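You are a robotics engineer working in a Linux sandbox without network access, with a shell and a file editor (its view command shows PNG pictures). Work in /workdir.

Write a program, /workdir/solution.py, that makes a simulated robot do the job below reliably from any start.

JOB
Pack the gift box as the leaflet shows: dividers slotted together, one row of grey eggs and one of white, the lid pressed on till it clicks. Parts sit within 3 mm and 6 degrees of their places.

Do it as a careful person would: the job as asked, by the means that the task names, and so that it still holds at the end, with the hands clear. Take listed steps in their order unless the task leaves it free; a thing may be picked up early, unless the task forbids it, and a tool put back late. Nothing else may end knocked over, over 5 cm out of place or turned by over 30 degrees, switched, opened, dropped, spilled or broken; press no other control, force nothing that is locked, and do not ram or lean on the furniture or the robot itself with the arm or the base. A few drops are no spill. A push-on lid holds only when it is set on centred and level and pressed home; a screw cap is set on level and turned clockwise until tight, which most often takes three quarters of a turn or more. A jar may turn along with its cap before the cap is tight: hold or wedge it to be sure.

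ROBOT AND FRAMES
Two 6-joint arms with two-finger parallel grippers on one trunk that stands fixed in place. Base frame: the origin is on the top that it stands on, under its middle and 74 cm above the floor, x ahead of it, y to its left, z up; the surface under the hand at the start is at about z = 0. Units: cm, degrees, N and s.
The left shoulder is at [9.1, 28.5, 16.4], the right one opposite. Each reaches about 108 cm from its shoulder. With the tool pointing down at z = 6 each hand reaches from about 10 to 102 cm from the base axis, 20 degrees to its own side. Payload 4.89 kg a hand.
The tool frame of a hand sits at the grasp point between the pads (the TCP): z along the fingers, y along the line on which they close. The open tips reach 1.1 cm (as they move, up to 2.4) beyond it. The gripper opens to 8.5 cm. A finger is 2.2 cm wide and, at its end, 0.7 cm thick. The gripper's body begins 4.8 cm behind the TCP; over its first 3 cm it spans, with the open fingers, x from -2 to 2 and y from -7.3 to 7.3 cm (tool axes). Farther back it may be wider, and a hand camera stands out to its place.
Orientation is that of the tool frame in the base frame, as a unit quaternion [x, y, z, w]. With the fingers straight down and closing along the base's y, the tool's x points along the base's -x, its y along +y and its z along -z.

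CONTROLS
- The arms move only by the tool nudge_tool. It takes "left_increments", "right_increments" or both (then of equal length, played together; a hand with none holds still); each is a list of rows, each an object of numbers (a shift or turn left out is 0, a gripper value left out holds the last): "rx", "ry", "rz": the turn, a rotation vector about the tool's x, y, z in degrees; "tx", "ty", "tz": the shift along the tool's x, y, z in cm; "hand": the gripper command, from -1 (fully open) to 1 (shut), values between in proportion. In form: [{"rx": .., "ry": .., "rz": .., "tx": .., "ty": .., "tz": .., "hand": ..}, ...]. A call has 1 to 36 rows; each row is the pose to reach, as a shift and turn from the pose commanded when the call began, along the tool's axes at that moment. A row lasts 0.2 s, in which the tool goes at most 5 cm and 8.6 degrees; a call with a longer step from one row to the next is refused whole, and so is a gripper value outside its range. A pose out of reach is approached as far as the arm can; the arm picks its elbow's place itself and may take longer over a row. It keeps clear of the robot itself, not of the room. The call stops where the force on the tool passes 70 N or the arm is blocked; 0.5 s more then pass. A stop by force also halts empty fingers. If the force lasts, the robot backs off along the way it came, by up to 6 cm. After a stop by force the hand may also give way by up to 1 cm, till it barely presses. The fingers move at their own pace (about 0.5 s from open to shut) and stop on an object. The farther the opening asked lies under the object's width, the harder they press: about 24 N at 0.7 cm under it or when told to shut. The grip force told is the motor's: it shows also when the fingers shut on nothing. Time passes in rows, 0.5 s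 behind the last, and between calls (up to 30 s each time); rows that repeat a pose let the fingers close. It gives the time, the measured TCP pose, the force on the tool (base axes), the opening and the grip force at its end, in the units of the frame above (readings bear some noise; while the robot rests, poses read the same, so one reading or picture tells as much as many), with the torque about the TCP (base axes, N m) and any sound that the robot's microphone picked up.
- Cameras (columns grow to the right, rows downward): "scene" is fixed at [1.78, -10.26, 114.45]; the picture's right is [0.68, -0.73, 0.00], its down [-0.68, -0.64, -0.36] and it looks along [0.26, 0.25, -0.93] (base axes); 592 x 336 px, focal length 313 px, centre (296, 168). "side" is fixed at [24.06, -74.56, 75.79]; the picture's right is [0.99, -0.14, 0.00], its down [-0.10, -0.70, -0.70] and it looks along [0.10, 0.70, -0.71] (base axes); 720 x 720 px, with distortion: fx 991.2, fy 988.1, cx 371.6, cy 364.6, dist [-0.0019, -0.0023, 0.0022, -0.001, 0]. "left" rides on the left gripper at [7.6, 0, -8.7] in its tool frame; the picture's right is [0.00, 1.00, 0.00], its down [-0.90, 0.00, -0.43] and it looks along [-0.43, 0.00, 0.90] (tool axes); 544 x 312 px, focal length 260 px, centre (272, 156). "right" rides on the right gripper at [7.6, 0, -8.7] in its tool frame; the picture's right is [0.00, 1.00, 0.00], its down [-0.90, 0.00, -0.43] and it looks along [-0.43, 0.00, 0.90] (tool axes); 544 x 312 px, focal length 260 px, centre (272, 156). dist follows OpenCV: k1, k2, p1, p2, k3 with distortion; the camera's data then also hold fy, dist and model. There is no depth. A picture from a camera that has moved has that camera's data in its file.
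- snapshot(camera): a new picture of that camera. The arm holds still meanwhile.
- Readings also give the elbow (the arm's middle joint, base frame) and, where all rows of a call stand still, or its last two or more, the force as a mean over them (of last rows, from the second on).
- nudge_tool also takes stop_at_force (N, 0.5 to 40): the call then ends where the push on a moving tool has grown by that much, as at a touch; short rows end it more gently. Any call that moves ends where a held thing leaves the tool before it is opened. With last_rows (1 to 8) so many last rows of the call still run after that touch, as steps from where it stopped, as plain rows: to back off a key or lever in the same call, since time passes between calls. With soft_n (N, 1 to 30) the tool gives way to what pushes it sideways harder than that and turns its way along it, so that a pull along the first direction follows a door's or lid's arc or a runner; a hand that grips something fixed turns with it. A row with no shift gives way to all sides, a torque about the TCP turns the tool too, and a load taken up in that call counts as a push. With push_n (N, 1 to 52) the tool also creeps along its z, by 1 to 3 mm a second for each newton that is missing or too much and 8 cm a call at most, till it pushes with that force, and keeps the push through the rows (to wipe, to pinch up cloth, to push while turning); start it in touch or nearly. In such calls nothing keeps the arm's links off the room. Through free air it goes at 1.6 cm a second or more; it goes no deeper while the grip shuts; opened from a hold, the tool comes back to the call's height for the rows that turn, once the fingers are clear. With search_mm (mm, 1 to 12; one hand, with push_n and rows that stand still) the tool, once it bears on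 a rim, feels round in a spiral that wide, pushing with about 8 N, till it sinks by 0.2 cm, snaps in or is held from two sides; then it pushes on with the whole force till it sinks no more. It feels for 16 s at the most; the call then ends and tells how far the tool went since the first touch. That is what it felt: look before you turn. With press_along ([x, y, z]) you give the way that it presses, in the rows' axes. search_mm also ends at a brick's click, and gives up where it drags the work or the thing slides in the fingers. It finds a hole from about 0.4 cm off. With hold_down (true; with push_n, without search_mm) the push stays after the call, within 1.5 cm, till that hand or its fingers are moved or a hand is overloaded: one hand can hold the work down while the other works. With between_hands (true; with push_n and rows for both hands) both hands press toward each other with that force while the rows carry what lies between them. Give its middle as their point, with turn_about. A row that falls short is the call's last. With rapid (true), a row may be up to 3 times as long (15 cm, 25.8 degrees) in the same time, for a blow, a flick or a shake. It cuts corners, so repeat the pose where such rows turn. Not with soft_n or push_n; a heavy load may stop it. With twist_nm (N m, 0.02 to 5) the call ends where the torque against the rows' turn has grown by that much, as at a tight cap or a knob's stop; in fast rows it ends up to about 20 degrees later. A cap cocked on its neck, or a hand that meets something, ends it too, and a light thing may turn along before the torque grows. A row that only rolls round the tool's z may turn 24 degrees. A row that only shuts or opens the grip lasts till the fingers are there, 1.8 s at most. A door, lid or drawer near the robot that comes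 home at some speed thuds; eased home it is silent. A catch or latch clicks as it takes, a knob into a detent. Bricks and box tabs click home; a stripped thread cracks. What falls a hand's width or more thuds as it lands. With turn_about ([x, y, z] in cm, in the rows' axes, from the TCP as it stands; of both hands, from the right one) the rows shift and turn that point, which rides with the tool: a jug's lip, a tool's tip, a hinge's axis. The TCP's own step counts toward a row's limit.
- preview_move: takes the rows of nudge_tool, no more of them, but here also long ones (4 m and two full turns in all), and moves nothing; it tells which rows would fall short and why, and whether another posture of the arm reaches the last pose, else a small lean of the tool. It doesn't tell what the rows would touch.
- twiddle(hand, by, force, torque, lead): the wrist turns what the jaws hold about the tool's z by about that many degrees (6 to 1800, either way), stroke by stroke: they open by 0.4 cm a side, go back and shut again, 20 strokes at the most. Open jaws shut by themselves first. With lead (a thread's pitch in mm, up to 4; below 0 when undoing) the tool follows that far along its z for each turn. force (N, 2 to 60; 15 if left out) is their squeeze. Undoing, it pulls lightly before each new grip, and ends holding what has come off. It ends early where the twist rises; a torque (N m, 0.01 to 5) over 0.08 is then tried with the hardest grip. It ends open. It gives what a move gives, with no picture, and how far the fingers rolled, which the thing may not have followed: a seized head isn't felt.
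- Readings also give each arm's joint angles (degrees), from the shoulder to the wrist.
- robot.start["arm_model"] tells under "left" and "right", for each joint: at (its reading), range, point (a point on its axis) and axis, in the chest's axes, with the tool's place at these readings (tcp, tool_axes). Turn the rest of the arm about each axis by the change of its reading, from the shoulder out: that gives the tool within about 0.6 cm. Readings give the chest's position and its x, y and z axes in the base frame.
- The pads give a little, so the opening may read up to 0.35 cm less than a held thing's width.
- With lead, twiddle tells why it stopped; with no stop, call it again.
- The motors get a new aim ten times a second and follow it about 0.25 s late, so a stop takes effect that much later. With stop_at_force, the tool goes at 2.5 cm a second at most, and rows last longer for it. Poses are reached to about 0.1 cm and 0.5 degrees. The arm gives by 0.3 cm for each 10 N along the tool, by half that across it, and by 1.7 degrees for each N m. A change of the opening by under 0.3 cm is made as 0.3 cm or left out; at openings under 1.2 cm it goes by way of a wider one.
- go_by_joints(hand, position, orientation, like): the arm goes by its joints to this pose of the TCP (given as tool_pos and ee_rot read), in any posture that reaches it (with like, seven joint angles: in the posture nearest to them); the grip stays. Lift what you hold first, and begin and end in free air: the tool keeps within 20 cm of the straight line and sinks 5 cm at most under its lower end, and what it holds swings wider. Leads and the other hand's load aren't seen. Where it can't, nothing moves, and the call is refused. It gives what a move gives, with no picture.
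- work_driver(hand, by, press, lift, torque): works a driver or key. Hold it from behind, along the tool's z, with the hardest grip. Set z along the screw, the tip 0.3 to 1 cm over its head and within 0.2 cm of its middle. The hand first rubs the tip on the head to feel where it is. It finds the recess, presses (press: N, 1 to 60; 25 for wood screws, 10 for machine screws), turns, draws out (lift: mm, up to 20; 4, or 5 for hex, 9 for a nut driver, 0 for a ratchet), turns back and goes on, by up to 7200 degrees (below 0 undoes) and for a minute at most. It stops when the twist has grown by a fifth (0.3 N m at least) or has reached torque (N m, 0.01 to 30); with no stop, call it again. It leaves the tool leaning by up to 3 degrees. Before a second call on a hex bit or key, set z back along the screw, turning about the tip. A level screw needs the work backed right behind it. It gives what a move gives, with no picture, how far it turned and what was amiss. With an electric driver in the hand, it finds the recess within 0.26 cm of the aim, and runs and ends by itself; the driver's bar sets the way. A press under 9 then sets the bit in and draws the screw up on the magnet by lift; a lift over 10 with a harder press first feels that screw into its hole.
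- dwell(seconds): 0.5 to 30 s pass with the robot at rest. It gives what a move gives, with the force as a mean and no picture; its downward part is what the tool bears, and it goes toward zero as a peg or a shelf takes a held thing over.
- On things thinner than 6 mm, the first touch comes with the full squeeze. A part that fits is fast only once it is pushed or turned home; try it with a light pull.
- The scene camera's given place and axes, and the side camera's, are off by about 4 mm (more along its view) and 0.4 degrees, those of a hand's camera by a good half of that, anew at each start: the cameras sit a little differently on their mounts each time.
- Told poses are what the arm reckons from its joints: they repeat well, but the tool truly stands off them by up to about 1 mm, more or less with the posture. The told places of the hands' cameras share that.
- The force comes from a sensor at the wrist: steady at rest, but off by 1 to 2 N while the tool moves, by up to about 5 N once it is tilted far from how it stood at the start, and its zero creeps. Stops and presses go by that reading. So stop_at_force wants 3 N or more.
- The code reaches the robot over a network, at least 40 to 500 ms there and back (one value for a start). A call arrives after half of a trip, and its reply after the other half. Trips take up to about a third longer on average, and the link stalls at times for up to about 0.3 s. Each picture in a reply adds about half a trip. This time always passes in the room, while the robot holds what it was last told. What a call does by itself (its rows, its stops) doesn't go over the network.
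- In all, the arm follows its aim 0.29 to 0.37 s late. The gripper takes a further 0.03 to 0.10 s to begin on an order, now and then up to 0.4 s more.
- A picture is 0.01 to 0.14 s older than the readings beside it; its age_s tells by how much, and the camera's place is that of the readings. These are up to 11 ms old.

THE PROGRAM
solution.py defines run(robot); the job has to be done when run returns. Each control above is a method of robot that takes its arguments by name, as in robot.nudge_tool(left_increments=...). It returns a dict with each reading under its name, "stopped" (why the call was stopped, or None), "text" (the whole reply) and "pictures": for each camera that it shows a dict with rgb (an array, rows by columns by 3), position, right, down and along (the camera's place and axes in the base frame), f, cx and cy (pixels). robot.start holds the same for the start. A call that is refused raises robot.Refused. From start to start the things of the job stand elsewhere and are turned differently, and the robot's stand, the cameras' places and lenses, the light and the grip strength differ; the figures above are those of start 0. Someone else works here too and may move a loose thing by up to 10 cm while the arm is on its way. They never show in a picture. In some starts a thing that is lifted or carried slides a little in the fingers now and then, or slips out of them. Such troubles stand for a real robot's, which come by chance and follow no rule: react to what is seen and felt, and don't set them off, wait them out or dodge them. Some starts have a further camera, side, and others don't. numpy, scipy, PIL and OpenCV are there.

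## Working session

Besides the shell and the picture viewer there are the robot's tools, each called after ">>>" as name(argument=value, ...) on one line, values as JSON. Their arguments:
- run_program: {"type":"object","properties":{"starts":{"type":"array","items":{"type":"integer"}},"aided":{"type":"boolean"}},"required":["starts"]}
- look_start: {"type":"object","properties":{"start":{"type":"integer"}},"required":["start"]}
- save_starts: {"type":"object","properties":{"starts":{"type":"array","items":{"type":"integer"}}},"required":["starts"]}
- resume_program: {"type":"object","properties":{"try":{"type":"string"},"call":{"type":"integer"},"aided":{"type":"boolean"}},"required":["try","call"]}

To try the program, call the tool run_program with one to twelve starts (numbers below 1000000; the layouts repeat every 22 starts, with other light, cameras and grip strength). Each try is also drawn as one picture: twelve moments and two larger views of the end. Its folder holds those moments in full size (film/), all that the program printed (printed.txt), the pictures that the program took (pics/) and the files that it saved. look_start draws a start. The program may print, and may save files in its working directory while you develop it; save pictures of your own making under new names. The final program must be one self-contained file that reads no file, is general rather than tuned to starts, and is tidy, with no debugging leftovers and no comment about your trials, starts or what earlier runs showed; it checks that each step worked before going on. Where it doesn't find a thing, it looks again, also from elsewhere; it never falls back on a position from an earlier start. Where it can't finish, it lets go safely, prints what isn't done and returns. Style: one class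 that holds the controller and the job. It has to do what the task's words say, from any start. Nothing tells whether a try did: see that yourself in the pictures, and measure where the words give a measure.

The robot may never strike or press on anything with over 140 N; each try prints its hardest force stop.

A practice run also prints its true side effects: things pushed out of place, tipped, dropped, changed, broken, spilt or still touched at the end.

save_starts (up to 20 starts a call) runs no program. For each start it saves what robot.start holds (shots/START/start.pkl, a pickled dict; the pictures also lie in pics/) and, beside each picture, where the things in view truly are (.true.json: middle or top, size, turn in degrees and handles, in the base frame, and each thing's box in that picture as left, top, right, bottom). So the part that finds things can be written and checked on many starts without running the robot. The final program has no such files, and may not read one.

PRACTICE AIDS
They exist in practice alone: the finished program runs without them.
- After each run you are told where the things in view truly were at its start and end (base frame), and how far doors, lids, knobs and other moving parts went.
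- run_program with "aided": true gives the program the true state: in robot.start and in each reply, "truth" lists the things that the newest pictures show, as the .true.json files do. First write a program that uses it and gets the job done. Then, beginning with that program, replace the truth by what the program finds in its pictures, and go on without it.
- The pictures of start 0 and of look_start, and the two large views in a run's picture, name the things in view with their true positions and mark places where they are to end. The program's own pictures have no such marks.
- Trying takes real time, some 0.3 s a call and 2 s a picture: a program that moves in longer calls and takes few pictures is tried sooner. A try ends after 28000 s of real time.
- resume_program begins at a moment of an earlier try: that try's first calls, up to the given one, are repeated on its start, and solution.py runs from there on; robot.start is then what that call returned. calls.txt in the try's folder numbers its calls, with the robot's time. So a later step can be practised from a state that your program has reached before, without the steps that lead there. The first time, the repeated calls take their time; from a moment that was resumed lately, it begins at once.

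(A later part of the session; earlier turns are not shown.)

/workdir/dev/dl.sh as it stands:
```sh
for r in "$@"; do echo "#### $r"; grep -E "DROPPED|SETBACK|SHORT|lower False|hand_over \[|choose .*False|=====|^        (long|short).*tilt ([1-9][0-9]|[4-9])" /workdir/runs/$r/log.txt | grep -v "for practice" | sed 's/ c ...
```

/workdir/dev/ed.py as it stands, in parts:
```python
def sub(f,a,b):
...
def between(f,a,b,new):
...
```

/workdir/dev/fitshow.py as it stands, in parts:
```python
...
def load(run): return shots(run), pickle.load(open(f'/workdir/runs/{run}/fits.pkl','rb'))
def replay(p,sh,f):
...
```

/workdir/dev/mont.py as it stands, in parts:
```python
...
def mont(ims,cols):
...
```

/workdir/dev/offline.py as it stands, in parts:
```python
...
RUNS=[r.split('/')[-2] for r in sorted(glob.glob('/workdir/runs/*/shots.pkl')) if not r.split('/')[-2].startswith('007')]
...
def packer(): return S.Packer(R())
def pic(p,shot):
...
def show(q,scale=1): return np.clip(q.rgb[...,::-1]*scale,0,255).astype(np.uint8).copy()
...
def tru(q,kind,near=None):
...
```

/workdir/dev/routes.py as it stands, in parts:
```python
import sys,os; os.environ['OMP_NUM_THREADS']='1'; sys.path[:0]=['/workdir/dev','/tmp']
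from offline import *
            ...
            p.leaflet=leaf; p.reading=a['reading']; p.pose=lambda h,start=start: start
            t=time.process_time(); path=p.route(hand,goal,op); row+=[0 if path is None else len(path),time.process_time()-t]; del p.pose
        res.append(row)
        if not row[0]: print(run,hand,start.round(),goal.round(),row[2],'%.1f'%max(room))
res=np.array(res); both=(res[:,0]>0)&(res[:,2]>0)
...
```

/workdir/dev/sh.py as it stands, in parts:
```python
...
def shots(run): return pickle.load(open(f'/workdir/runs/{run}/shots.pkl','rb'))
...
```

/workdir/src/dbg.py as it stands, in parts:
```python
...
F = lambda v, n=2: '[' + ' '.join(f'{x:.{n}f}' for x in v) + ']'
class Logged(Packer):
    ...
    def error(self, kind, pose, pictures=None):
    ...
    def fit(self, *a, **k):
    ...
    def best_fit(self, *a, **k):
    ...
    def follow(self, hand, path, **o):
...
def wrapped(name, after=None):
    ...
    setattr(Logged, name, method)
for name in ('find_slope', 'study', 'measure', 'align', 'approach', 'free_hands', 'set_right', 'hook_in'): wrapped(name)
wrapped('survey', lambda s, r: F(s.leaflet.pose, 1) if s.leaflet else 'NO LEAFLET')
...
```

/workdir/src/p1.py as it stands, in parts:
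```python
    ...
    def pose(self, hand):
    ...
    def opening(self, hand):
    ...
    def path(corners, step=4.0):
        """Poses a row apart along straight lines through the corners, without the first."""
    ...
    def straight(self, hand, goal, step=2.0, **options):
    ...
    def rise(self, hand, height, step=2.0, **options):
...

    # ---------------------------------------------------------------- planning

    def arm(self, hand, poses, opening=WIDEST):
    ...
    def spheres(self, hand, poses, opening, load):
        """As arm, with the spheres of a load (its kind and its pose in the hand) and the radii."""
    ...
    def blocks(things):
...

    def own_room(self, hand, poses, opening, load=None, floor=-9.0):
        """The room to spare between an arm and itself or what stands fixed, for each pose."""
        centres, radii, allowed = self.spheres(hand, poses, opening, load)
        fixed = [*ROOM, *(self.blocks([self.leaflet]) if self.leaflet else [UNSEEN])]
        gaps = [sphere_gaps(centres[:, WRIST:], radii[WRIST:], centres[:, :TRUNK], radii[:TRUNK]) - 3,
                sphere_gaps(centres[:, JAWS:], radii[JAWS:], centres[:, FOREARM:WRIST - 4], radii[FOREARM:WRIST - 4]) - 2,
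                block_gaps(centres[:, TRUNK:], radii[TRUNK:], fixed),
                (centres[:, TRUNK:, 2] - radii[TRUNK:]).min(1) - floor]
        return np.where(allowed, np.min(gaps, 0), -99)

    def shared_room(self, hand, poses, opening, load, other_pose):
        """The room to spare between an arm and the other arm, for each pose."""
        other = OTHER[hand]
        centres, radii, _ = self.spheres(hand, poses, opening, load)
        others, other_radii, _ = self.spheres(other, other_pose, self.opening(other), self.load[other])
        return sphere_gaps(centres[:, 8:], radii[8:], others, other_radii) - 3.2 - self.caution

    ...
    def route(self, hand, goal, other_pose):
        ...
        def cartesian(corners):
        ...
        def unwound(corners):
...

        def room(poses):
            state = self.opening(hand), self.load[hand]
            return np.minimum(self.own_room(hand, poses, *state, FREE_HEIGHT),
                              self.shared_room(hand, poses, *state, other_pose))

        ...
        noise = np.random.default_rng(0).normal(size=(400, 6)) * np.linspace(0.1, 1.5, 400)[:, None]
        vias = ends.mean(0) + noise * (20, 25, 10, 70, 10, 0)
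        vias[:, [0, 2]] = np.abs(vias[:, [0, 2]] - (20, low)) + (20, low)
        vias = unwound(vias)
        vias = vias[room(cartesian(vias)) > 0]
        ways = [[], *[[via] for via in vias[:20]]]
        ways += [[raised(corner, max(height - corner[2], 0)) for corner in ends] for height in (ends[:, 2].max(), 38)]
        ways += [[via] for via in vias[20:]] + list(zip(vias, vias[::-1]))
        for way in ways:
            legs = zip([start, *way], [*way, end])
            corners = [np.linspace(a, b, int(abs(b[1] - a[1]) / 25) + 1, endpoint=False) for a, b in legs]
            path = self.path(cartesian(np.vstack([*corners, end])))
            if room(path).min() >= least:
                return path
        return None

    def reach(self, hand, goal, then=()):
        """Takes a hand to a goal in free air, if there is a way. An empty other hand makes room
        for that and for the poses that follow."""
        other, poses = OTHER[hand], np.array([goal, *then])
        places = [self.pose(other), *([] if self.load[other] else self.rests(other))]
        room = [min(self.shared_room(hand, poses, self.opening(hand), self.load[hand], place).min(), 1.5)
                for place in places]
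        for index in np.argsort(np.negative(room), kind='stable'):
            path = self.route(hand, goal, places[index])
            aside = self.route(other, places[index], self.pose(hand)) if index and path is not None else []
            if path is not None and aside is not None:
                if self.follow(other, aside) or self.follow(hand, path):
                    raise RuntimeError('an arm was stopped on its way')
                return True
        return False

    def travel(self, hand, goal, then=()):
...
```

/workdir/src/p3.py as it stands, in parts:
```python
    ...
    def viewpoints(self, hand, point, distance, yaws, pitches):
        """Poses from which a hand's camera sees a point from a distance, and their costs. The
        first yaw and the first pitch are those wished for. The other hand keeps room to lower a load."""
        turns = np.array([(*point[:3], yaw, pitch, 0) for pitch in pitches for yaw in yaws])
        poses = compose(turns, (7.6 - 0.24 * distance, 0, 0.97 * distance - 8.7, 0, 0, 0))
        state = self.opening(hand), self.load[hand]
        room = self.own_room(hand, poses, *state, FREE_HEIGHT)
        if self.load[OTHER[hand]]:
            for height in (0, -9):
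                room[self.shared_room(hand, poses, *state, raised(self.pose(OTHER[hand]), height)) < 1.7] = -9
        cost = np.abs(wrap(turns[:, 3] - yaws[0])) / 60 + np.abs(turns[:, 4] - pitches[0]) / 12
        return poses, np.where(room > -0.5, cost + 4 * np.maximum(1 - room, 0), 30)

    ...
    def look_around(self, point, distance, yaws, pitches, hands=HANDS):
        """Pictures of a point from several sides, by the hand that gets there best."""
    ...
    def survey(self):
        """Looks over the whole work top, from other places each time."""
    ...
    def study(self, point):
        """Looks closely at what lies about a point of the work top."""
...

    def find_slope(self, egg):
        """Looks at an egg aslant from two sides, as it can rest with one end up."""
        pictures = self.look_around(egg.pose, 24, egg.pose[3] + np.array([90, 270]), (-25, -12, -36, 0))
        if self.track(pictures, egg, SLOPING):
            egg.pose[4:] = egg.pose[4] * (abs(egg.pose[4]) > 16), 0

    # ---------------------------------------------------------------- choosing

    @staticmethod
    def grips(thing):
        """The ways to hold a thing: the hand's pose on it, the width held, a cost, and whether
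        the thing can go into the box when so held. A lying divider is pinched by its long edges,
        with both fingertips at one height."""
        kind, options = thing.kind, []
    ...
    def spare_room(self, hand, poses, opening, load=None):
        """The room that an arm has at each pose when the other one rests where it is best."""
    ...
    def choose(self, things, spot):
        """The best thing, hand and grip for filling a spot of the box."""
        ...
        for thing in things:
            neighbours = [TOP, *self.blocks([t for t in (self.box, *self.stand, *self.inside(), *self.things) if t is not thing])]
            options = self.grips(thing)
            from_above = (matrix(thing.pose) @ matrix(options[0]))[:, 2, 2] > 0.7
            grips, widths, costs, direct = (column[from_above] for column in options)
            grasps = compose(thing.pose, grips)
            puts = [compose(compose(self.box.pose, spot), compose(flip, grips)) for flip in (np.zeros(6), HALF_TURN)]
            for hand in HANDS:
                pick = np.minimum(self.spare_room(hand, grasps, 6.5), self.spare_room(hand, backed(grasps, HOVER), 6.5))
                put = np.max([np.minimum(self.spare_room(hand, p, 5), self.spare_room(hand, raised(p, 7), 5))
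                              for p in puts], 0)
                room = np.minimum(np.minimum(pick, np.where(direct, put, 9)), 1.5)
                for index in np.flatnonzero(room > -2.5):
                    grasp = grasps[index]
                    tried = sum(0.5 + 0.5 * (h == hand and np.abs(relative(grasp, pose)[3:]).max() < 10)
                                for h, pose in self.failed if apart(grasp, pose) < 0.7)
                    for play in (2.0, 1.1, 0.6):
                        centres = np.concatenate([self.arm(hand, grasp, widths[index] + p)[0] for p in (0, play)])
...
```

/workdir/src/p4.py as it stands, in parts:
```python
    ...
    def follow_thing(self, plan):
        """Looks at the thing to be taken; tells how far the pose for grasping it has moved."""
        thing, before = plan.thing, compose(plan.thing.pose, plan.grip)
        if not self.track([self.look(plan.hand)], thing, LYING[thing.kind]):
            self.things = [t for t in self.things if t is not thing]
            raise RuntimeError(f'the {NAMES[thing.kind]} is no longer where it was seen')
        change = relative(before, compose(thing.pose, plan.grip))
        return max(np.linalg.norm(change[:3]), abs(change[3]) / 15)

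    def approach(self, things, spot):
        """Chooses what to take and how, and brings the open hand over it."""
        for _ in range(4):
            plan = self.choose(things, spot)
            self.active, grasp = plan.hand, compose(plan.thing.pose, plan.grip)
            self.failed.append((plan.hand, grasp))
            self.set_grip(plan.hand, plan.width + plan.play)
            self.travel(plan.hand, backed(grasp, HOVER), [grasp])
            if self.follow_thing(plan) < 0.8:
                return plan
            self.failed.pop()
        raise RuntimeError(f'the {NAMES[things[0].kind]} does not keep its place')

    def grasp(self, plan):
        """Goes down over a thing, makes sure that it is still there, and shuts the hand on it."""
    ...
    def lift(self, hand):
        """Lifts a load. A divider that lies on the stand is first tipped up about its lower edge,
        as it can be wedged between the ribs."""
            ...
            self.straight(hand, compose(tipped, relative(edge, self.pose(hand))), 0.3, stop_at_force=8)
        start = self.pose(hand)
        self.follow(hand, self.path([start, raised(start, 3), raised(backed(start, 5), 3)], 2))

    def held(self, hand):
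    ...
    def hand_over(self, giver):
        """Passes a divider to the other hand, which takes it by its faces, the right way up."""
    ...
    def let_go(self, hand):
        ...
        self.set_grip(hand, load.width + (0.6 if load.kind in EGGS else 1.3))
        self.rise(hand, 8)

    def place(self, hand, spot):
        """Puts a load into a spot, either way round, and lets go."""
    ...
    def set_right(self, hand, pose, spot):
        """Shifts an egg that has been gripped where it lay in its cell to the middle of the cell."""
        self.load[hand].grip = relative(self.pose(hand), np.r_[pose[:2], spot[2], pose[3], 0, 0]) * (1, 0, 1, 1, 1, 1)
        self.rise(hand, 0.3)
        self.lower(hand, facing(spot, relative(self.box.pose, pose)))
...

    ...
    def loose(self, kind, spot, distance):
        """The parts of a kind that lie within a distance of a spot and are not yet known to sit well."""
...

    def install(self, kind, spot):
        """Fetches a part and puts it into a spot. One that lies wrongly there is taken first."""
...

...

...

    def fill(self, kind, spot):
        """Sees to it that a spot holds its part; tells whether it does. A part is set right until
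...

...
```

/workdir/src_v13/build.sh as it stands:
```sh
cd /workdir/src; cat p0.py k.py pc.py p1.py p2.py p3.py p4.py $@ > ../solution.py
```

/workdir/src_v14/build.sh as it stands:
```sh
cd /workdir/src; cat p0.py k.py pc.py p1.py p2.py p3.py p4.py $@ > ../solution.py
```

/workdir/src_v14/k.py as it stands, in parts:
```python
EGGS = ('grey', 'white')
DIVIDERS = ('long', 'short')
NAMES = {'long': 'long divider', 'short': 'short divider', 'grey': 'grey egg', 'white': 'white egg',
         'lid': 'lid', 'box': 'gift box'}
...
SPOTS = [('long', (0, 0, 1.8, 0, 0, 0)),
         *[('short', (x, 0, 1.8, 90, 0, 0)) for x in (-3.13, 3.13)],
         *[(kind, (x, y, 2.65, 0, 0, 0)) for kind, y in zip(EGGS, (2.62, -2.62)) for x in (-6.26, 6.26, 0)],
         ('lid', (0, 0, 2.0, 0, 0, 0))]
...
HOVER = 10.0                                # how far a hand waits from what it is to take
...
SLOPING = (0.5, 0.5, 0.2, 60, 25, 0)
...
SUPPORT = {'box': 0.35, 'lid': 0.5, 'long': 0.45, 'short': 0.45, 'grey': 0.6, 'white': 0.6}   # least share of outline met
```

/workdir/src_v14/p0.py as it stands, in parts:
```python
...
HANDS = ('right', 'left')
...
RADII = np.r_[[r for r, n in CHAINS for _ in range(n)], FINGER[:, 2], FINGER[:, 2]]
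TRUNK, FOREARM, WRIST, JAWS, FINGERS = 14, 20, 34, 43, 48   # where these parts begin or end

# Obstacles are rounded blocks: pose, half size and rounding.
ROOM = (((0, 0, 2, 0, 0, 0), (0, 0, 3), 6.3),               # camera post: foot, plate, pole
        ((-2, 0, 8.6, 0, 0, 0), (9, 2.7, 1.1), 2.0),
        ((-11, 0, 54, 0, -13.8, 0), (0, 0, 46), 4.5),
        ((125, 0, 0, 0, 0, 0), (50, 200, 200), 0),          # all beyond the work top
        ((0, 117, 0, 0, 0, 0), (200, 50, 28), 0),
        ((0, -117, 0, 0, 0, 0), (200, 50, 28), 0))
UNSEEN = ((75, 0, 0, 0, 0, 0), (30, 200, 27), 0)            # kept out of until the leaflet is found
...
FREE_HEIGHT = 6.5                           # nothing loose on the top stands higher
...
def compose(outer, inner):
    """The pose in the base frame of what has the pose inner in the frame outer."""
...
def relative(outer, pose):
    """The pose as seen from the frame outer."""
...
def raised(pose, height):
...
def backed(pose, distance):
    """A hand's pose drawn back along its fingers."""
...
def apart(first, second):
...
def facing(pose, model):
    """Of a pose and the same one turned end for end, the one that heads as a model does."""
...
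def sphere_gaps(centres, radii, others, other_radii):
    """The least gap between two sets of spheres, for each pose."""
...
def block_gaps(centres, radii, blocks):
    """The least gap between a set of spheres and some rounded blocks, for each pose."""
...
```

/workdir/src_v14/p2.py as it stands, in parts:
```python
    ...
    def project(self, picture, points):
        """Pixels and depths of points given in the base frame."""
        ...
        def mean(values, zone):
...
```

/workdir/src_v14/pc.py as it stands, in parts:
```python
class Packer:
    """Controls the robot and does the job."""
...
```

```bash
cd /workdir; grep -E "choose grey|grasp opening|find_slope grey|measure grey|approach grey|lower" runs/019_start36/log.txt | awk '$1+0>340 && $1+0<425' | sed 's/ cpu [0-9]*$//; s/  */ /g' | cut -c1-150;  grep -E "misfit grey|find_slope grey|slipped|lower" runs/019_start36/log.txt | awk '$1+0>1450' | sed 's/ cpu [0-9]*$//; s/  */ /g' | cut -c1-150 | head -20; cat > /tmp/t.py <<'E'
import sys; sys.path.insert(0,'/workdir/dev')
from offline import *
sh=shots('019_start36'); print([(t['name'][:5],t['tilt']) for t in sh[-1]['reading']['truth'] if 'egg' in t['name']])
sh=shots('019_start39'); ims=[]
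for i in (52,53,54,55,83,84):
    p=packer(); q=pic(p,sh[i]); im=cv2.resize(show(q),None,fx=1,fy=1)
    for c in ((52.2,-52.6,2.4),(59,-52.8,2.4)): u=p.project(q,np.array([c]))[0][0]; cv2.circle(im,(int(u[0]),int(u[1])),22,(0,0,255),1)
    ims.append(im)
cv2.imwrite('/workdir/dev/m1.png',mont(ims,3))
E
python3 /tmp/t.py
```

```text
 359.1 c148 p47 choose grey right grip [0.0 0.0 1.9 0.0 0.0 0.0] play 2.0 cost -8.3 direct True
 379.6 c154 p49 fill/find_slope grey n2 OK 0.87 [43.1 27.9 2.3 66.9 -3.5 -0.0] err [0.05 0.08 0.04 -1.14] tilt 0
 379.6 c154 p49 choose grey right grip [0.0 0.0 1.9 0.0 0.0 0.0] play 2.0 cost -8.3 direct True
 386.5 c157 p50 fill/approach grey n1 OK 0.96 [43.2 27.9 2.2 69.7 0.0 0.0] err [0.07 0.03 -0.01 1.67] tilt 0
 396.6 c163 p52 grasp opening 4.45 [0.08 -0.00 -1.92 -0.28 -0.09 -0.07]
 401.7 c166 p53 align/measure grey n1 OK 0.82 [33.5 -4.1 10.6 98.8 0.2 0.1] err [0.28 -0.04 -0.15 -1.18] tilt 1
 405.1 c168 p54 align/measure grey n1 OK 0.71 [33.6 -4.0 6.2 107.9 -0.2 0.0] err [0.37 -0.14 -0.26 4.91] tilt 1
 409.3 c170 p54 lower True off [0.01 0.00 1.01 0.17 -0.12 -0.45]
 423.7 c177 p56 misfit/find_slope grey n2 OK 0.66 [33.3 -3.7 2.9 105.4 28.7 2.6] err [0.01 -0.03 0.18 5.36] tilt 31
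1485.1 c616 p194 lower True off [0.01 -0.04 0.01 -0.05 0.36 -0.37]
1530.8 c635 p200 misfit/find_slope grey n2 OK 0.69 [33.3 -4.0 2.8 100.9 27.7 -4.3] err [0.12 -0.07 0.13 -4.12] tilt 31
1546.1 c641 p202 fill/misfit grey n2 OK 0.93 [33.3 -4.0 2.9 103.5 27.7 0.0] err [0.12 -0.07 0.15 -1.46] tilt 31
1546.1 c641 p202 misfit grey 4.61 [0.23 0.02 0.20 2.08 27.68 -0.00] true [0.15 -0.01 0.05 4.00]
1563.3 c647 p204 fill/find_slope grey n2 OK 0.74 [33.3 -4.0 2.9 104.2 27.7 -0.8] err [0.13 -0.08 0.17 -0.79] tilt 31
1597.4 c664 p209 stop ['lower'] right {'stop_at_force': 5} [33.58 -4.77 6.12 -79.26 12.10 -0.33] 
1597.4 c664 p209 lower True off [-0.01 -0.02 0.07 0.34 0.17 0.10]
1612.3 c671 p211 misfit/find_slope grey n2 OK 0.71 [33.5 -4.4 2.8 101.8 1.4 -0.2] err [0.08 0.02 0.06 -0.18] tilt 0
1627.6 c677 p213 fill/misfit grey n2 OK 0.85 [33.5 -4.4 2.7 102.5 0.0 0.0] err [0.05 -0.05 -0.04 0.50] tilt 0
1627.6 c677 p213 misfit grey 0.97 [-0.29 -0.06 0.01 1.00 0.00 0.00] true [-0.28 -0.13 0.05 1.00]
1649.8 c689 p216 lower True off [0.01 0.06 0.02 -0.02 -0.03 -0.11]
1663.3 c696 p218 misfit/find_slope grey n2 OK 0.74 [33.3 -4.2 2.8 97.2 -1.0 -0.4] err [0.10 -0.03 0.09 -0.77] tilt 0
1678.5 c702 p220 fill/misfit grey n2 OK 0.89 [33.4 -4.2 2.9 99.9 0.0 0.0] err [0.09 -0.09 0.17 1.92] tilt 0
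1678.5 c702 p220 misfit grey 0.27 [0.02 0.03 0.22 -1.61 0.00 0.00] true [-0.05 0.03 0.05 -3.00]
1693.9 c708 p222 misfit/find_slope grey n2 OK 0.68 [30.9 7.9 2.8 101.7 1.9 -2.4] err [0.05 0.02 0.10 -0.33] tilt 0
1709.2 c714 p224 fill/misfit grey n2 OK 0.90 [30.9 8.0 3.0 101.3 0.0 0.0] err [0.05 -0.03 0.32 -0.67] tilt 0
1709.2 c714 p224 misfit grey 0.33 [-0.06 0.00 0.37 -0.14 0.00 0.00] true [-0.14 0.06 0.05 1.00]
1724.4 c720 p226 misfit/find_slope grey n2 OK 0.70 [32.2 1.9 2.7 96.8 -0.1 0.0] err [0.01 -0.02 0.03 0.77] tilt 0
1739.7 c726 p228 fill/misfit grey n2 OK 0.78 [32.2 1.9 2.9 97.1 0.0 0.0] err [0.01 -0.04 0.23 1.10] tilt 0
1739.7 c726 p228 misfit grey 0.72 [0.01 -0.05 0.28 -4.32 0.00 0.00] true [-0.01 -0.07 0.05 -5.00]
[('grey ', 0), ('grey ', 0), ('grey ', 0), ('white', 0), ('white', 0), ('white', 0), ('egg f', 0)]
```

View /workdir/dev/m1.png

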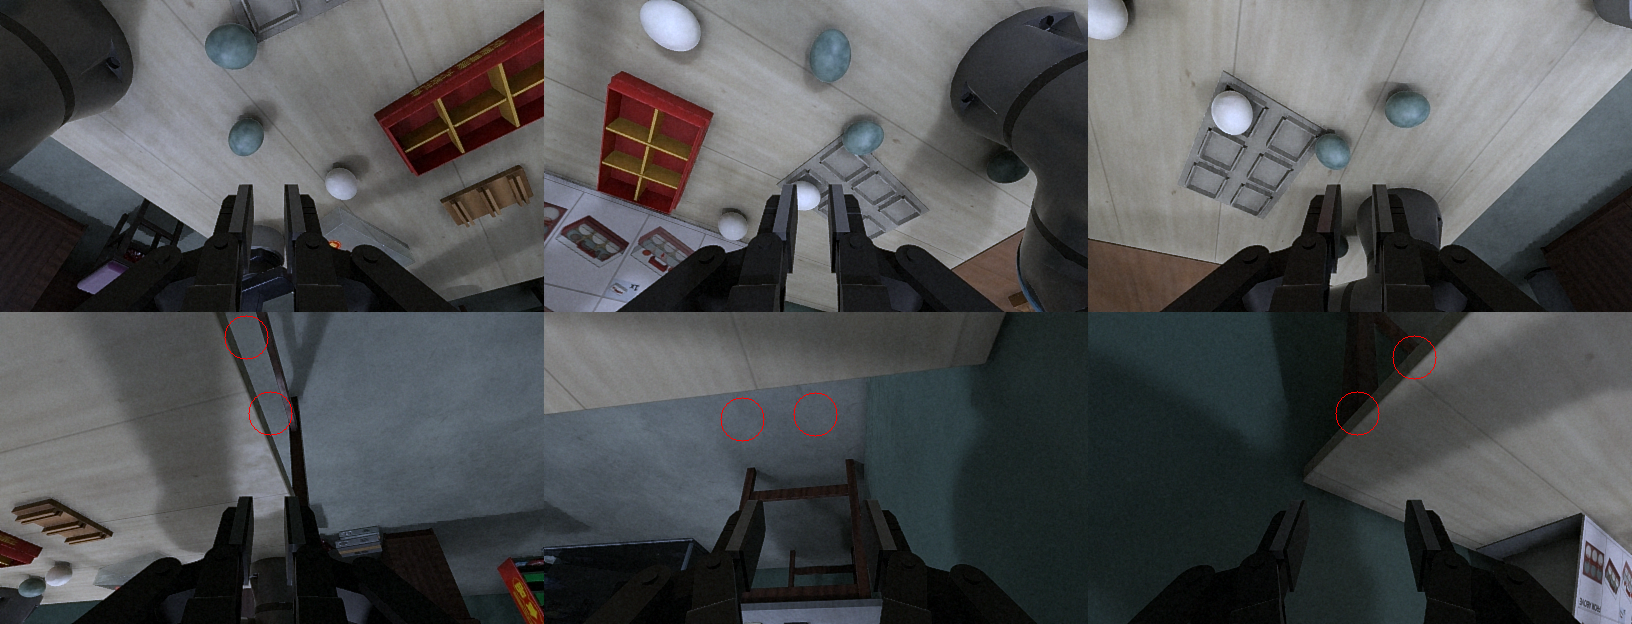

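```bash
cd /workdir/dev; python3 - <<'E'
from ed import *
between('p1','    def own_room(self','    def shared_room(self','''    def own_gaps(self, hand, poses, opening, load, floor):
        """For each pose, the room to spare between an arm and itself, what stands fixed and a floor."""
        centres, radii, allowed = self.spheres(hand, poses, opening, load)
        fixed = [*ROOM, *(self.blocks([self.leaflet]) if self.leaflet else [UNSEEN])]
        folds = [sphere_gaps(centres[:, outer], radii[outer], centres[:, inner], radii[inner]) - margin
                 for outer, inner, margin in FOLDS]
        return np.array([np.where(allowed, np.min(folds, 0), -99),
                         block_gaps(centres[:, TRUNK:], radii[TRUNK:], fixed),
                         (centres[:, TRUNK:, 2] - radii[TRUNK:]).min(1) - floor])

    def own_room(self, hand, poses, opening, load=None, floor=-9.0):
        return self.own_gaps(hand, poses, opening, load, floor).min(0)

''')
sub('p0',"""# where these parts begin or end
""","""# where these parts begin or end
FOLDS = ((slice(WRIST, None), slice(TRUNK), 3.4),           # parts of an arm that can meet, and their margin
         (slice(JAWS, None), slice(FOREARM, WRIST - 4), 2))
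MARGINS = np.array([0.5, 4, 1, 2.5])        # kept on the way, as the arm cuts corners: see Packer.route
""")
between('p1','        def room(poses):\n            state','        for way in ways:','''        def gaps(poses):
            state = self.opening(hand), self.load[hand]
            return np.c_[self.own_gaps(hand, poses, *state, FREE_HEIGHT).T,
                         self.shared_room(hand, poses, *state, other_pose)]

        def free(path, share):
            """Whether a path keeps a share of the margins, which may be less near a tight end."""
            distances = np.linalg.norm(path[:, None, :3] - poses[:, :3], axis=2)
            near_ends = (at_ends + 0.25 * share * distances[..., None]).min(1)
            return (gaps(path) >= np.minimum(near_ends, share * MARGINS)).all()

        poses = np.array([self.pose(hand), goal])
        at_ends, low = np.maximum(gaps(poses), -7) - 0.4, poses[:, 2].min()
        x, y = (poses[:, :2] - self.base[hand][:2]).T
        start, end = ends = unwound(np.c_[np.hypot(x, y), np.degrees(np.arctan2(y, x)), poses[:, 2:]])
        noise = np.random.default_rng(0).normal(size=(400, 6)) * np.linspace(0.1, 1.5, 400)[:, None]
        vias = ends.mean(0) + noise * (20, 25, 10, 70, 10, 0)
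        vias[:, [0, 2]] = np.abs(vias[:, [0, 2]] - (20, low)) + (20, low)
        vias = unwound(vias)
        vias = vias[(gaps(cartesian(vias)) > 0.4 * MARGINS).all(1)]
        heights = low + 4, ends[:, 2].max(), ends[:, 2].max() + 6, 38
        ways = [[], *[[via] for via in vias[:20]]]
        ways += [[raised(corner, max(height - corner[2], 0)) for corner in ends] for height in heights]
        ways += [[via] for via in vias[20:]] + list(zip(vias, vias[::-1]))
''')
sub('p1','        for way in ways:\n','        for share, way in product((1, 0.4), ways):\n')
sub('p1','            if room(path).min() >= least:','            if free(path, share):')
sub('p1','''for place in places]
        for index in np.argsort(np.negative(room), kind='stable'):
''','''for place in places]
        for index in sorted(np.flatnonzero(np.greater(room, -0.7)), key=lambda index: -room[index]):
''')
sub('p1',"self.load[hand], place).min(), 1.5)","self.load[hand], place).min(), 2.5)")
sub('p3','''        room = self.own_room(hand, poses, *state, FREE_HEIGHT)
        if self.load''','''        room = np.minimum(self.own_room(hand, poses, *state, FREE_HEIGHT), self.spare_room(hand, poses, *state))
        if self.load''')
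sub('p3','''                pick = np.minimum(self.spare_room(hand, grasps, 6.5), self.spare_room(hand, backed(grasps, HOVER), 6.5))
''','''                pick = np.min([self.spare_room(hand, p, 6.5)
                               for p in (grasps, raised(grasps, 3), backed(grasps, HOVER))], 0)
''')
E
cd ..; sh src/build.sh dbg.py; python3 - <<'E'
s=open('/workdir/dev/routes.py').read()
s=s.replace("row+=[0 if path is None else len(path),time.process_time()-t]; del p.pose","row+=[0 if path is None else len(path),time.process_time()-t]; del p.pose; paths.append(path)").replace("row=[]","row=[]; paths=[]")
s=s.replace("        res.append(row)","""        p=ps[0]
        for path in paths:
            g=np.c_[p.own_gaps(hand,path,5,None,6.5).T,p.shared_room(hand,path,5,None,op)] if path is not None else np.full((1,4),9)
            row+=list(g.min(0)<np.minimum(g[[0,-1]].min(0)-1,S.MARGINS*.9))
        res.append(row)""")
open('/workdir/dev/routes.py','w').write(s)
E
python3 dev/routes.py 0 48 > /tmp/r0.txt & python3 dev/routes.py 1 48 > /tmp/r1.txt; wait; cat /tmp/r0.txt /tmp/r1.txt
```

```text
576 fail new 0 old 6 mean [25.37  0.05 24.47  0.04  0.    0.02  0.    0.    0.    0.18  0.    0.01]
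528 fail new 0 old 1 mean [24.51  0.05 23.33  0.05  0.    0.02  0.    0.    0.    0.17  0.    0.  ]
```

```bash
cd /workdir; cat > dev/slope.py <<'E'
import sys,os; os.environ['OMP_NUM_THREADS']='1'; sys.path.insert(0,'/workdir/dev')
from fitshow import *
p=packer(); out=[]
for run in [r for r in RUNS if r[:3] in('015','018','019')][int(sys.argv[1])::2]:
    sh,fits=load(run)
    for f in fits:
        if not f['where'].endswith('find_slope'): continue
        Q=replay(p,sh,f); t=tru(Q[0],f['kind'],f['before']) or tru(Q[-1],f['kind'],f['before'])
        if t is None: continue
        d=S.apart(t.pose,f['before']); tilt=t.tilt if t.tilt%30 and t.tilt>10 else 0
        base=np.r_[f['before'][:4],0,0]
        r=[p.best_fit(Q,f['kind'],base,S.SLOPING)]+[p.fit(Q,f['kind'],base+(0,0,0,0,a,0),(0.5,0.5,0.2,20,8,0),0.8) for a in (0,30,-30)]
        out.append((run,f['pics'][-1],f['where'][:4],d,tilt,[x.support for x in r],[x.pose[4] for x in r]))
pickle.dump(out,open(f'/tmp/slope{sys.argv[1]}.pkl','wb'))
E
python3 dev/slope.py 0 & python3 dev/slope.py 1; wait; cat > /tmp/t.py <<'E'
import pickle,numpy as np
np.set_printoptions(suppress=True,linewidth=200,precision=2)
O=pickle.load(open('/tmp/slope0.pkl','rb'))+pickle.load(open('/tmp/slope1.pkl','rb'))
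for w in ('fill','misf'):
    L=[o for o in O if o[2]==w and o[3]<2 and o[4]==0]
    s=np.array([o[5] for o in L]); a=np.abs([o[6] for o in L]); k=s.argmax(1); i=np.arange(len(L))
    print(w,len(L),'support',np.percentile(s[:,0],[0,1,5,50]),'max',np.percentile(s.max(1),[0,1,5,50]),'pitch',np.percentile(a[:,0],[50,95,99,100]),np.percentile(a[i,k],[50,95,99,100]))
for o in O:
    if o[3]>2 or o[4] or abs(o[6][int(np.argmax(o[5]))])>12: print(o[0],o[1],o[2],'%.1f'%o[3],o[4],np.array(o[5]),np.round(o[6]))
E
python3 /tmp/t.py
```

```text
fill 85 support [0.7  0.74 0.85 0.94] max [0.7  0.74 0.86 0.95] pitch [2.24 5.56 7.97 9.28] [2.54 6.58 7.97 9.28]
misf 179 support [0.61 0.62 0.65 0.75] max [0.62 0.62 0.65 0.76] pitch [2.54 5.29 6.64 8.27] [ 2.54  6.02  8.37 17.62]
015_start10 70 fill 0.2 115 [0.97 0.9  0.95 0.69] [ 33.  28.  33. -13.]
018_start29 153 fill 0.9 83 [0.76 0.49 0.37 0.51] [-66. -12.  19. -29.]
018_start29 161 misf 0.8 71 [0.52 0.41 0.4  0.76] [ -6.  -0.  35. -55.]
018_start29 168 misf 0.7 71 [0.62 0.44 0.41 0.68] [ 14.   2.  32. -54.]
018_start29 172 fill 0.1 71 [0.82 0.65 0.41 0.78] [-62.  -9.  36. -59.]
018_start29 213 fill 0.1 149 [1.   0.97 0.97 0.52] [ 30.  29.  30. -15.]
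019_start32 77 fill 0.2 115 [0.98 0.91 0.97 0.71] [ 33.  28.  33. -14.]
019_start39 56 fill 82.5 0 [0.54 0.4  0.46 0.47] [-15.  -4.  32. -26.]
019_start39 84 fill 63.9 0 [0.51 0.5  0.45 0.44] [ -5.   2.  30. -26.]
018_start28 114 fill 0.1 65 [0.94 0.9  0.93 0.68] [ 33.  29.  33. -24.]
019_start36 56 misf 0.6 31 [0.67 0.6  0.67 0.48] [ 29.  23.  29. -27.]
019_start36 60 fill 0.2 31 [0.67 0.61 0.64 0.51] [ 30.  22.  32. -15.]
019_start36 68 misf 0.5 31 [0.64 0.55 0.54 0.55] [-29. -27.  30. -31.]
019_start36 72 fill 0.2 31 [0.69 0.57 0.46 0.7 ] [-26. -18.  13. -28.]
019_start36 80 misf 0.3 31 [0.71 0.63 0.73 0.53] [ 26.  22.  27. -21.]
019_start36 84 fill 0.1 31 [0.69 0.61 0.7  0.53] [25. 19. 26. -9.]
019_start36 92 misf 0.3 31 [0.74 0.71 0.74 0.56] [ 25.  22.  26. -19.]
019_start36 96 fill 0.1 31 [0.66 0.63 0.6  0.47] [ 27.  16.  28. -17.]
019_start36 108 misf 0.5 31 [0.72 0.67 0.73 0.58] [ 26.  23.  27. -24.]
019_start36 112 fill 0.1 31 [0.68 0.65 0.66 0.46] [ 26.  24.  26. -13.]
019_start36 120 misf 0.4 31 [0.68 0.66 0.55 0.7 ] [-25. -22.  23. -26.]
019_start36 131 misf 0.2 0 [0.62 0.61 0.59 0.66] [ -3.  -2.   9. -18.]
019_start36 182 fill 0.6 31 [0.94 0.92 0.66 0.93] [-31. -29.  30. -31.]
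019_start36 200 misf 0.2 31 [0.69 0.6  0.67 0.42] [ 26.  14.  27. -15.]
019_start36 204 fill 0.2 31 [0.73 0.64 0.71 0.45] [ 26.  16.  27. -13.]
```

```bash
cd /workdir/dev; python3 - <<'E'
from ed import *
between('p3','    def find_slope(self','    # ---------------------------------------------------------------- choosing','''    def find_slope(self, egg):
        """Looks at an egg aslant from two sides, as it can rest with one end up; tells whether it is seen."""
        pictures = self.look_around(egg.pose, 24, egg.pose[3] + np.array([90, 270]), (-25, -12, -36, 0))
        fits = [self.best_fit(pictures, egg.kind, np.r_[egg.pose[:4], pitch, 0], SLOPING) for pitch in (0, 30, -30)]
        fit = max(fits, key=lambda fit: fit.support - abs(fit.pose[4]) / 1000)
        if fit.support >= SUPPORT[egg.kind]:
            egg.pose = facing(np.r_[fit.pose[:4], fit.pose[4] * (abs(fit.pose[4]) > 19), 0], egg.pose)
        return fit.support >= SUPPORT[egg.kind]

    def forget(self, thing):
        self.things = [t for t in self.things if t is not thing]

''')
s=open('/workdir/src/p4.py').read()
s=s.replace("self.things = [t for t in self.things if t is not thing]","self.forget(thing)")
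open('/workdir/src/p4.py','w').write(s)
sub('p4','''    def approach(self, things, spot):
        """Chooses what to take and how, and brings the open hand over it."""
        for _ in range(4):
            plan = self.choose(things, spot)
            self.active, grasp = plan.hand, compose(plan.thing.pose, plan.grip)''','''    def approach(self, thing, spot):
        """Chooses how to take a thing, and brings the open hand over it."""
        for _ in range(4):
            plan = self.choose([thing], spot)
            self.active, grasp = plan.hand, compose(thing.pose, plan.grip)''')
sub('p4',"f'the {NAMES[things[0].kind]} does not keep its place'","f'the {NAMES[thing.kind]} does not keep its place'")
between('p4','    def install(self','    def fill(self','''    def select(self, kind, spot):
        """The part to take for a spot, after a close look at it. One that lies wrongly there comes first."""
        def candidates():
            return self.loose(kind, spot, 4.4 if kind in EGGS else 11) or self.loose(kind, spot, np.inf)

        if not candidates():
            self.survey()
        if kind in DIVIDERS and candidates():
            self.study(self.choose(candidates(), spot).thing.pose)
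        while candidates():
            thing = self.choose(candidates(), spot).thing
            if kind not in EGGS or self.loose(kind, spot, 0.9) or self.find_slope(thing):
                return thing
            self.forget(thing)
        raise RuntimeError(f'no {NAMES[kind]} is seen')

    def install(self, kind, spot):
        """Fetches a part and puts it into a spot, or sets right an egg that lies in its cell."""
        thing = self.select(kind, spot)
        measured, in_cell = thing.pose, kind in EGGS and self.loose(kind, spot, 0.9) and abs(thing.pose[4]) < 40
        plan = self.approach(thing, spot)
        self.grasp(plan)
        if in_cell and apart(measured, thing.pose) < 0.9:
            self.set_right(plan.hand, measured, spot)
        else:
            self.lift(plan.hand)
            self.place(plan.hand if plan.direct else self.hand_over(plan.hand), spot)

    def free_hands(self):
        """Lifts the hands clear, and sets down what one still holds where it was taken."""
        for hand in HANDS:
            if self.pose(hand)[2] < 14:
                self.withdraw(hand, 16 - self.pose(hand)[2])
        for hand in HANDS:
            if self.load[hand]:
                origin = self.load[hand].origin
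                self.travel(hand, raised(origin, 8), [origin])
                self.straight(hand, origin, 0.5, stop_at_force=4)
                self.let_go(hand)

''')
sub('p4','''        start = self.pose(hand)
        self.follow(hand, self.path([start, raised(start, 3), raised(backed(start, 5), 3)], 2))
''','''        self.withdraw(hand, 8)
''')
sub('p4','''        self.rise(hand, 8)

''','''        self.withdraw(hand, 8)

''')
sub('p4','''        """Shifts an egg that has been gripped where it lay in its cell to the middle of the cell."""
        self.load[hand].grip = relative(self.pose(hand), np.r_[pose[:2], spot[2], pose[3], 0, 0]) * (1, 0, 1, 1, 1, 1)
''','''        """Brings an egg that has been gripped where it lay in its cell level and to the cell's middle."""
        self.load[hand].grip = relative(self.pose(hand), np.r_[pose[:2], spot[2], pose[3:5], 0]) * (1, 0, 1, 1, 1, 1)
''')
sub('p1','''    # ---------------------------------------------------------------- planning
''','''    def withdraw(self, hand, distance):
        """Draws a hand up; where its arm has no room for that, it goes back along its fingers."""
        start = self.pose(hand)
        paths = [self.path([start, raised(start, up), raised(backed(start, distance - up), up)], 2)
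                 for up in (distance, 3, 0)]
        room = [self.own_room(hand, path, self.opening(hand), self.load[hand]).min() for path in paths]
        self.follow(hand, paths[np.argmax(np.minimum(room, 1))])

    # ---------------------------------------------------------------- planning
''')
sub('dbg',"for name in ('find_slope', 'study',","wrapped('find_slope', lambda s, r, e: f'{r} {F(e.pose, 1)} {s.error(e.kind, e.pose)}')\nfor name in ('select', 'study',")
E
cd ..; sh src/build.sh dbg.py; cat > /tmp/t.py <<'E'
import sys; sys.path.insert(0,'/workdir/dev')
from offline import *
sh=shots('019_start39'); p=packer(); p.reading=sh[-1]['reading']; hand='left'; start=p.pose(hand); print(start)
for up in (8,3,0):
    path=p.path([start,S.raised(start,up),S.raised(S.backed(start,8-up),up)],2); print(p.own_room(hand,path,4.5))
p.leaflet=[t for s in sh[:7] for t in map(S.true_thing,s['reading']['truth']) if t and t.kind=='leaflet'][0]
p.box=NS(kind='box',pose=np.array([40.2,7.3,0,1,0,0.]))
for pos in ((14.8,51.5,2.25,-12),(12.4,52,2.25,-3)):
    e=NS(kind='grey',pose=np.r_[pos,0,0]); pl=p.choose([e],S.SPOTS[5][1]); g=S.compose(e.pose,pl.grip); print(pl.hand,pl.cost,g,[p.own_room(pl.hand,x,6.5) for x in (g,S.raised(g,3),S.raised(g,8),S.backed(g,10))])
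    for h in S.HANDS: print(h,[p.viewpoints(h,e.pose,24,yaw+np.array([0,-20,20,-45,45]),(-25,-12,-36,0))[1].min() for yaw in e.pose[3]+np.array([90,270])])
E
python3 /tmp/t.py
```

```text
[13.51 52.46  3.66 18.14 35.99 -0.04]
[-0.08 -0.25 -0.17  0.16 -0.12 -0.12]
[-0.06 -0.24  0.65  1.71  2.65]
[0.09 0.76 1.46 2.3  3.27 3.94]
left 0.7333333333333332 [  15.77   52.02    3.76 -152.    -36.      0.  ] [array([2.05]), array([1.67]), array([0.89]), array([2.36])]
right [np.float64(30.0), np.float64(30.0)]
left [np.float64(30.0), np.float64(0.75)]
left 8.623432688850086 [14.1  52.52  4.7  17.   36.    0.  ] [array([0.17]), array([-0.01]), array([-0.06]), array([4.22])]
right [np.float64(30.0), np.float64(30.0)]
left [np.float64(30.0), np.float64(0.75)]
```

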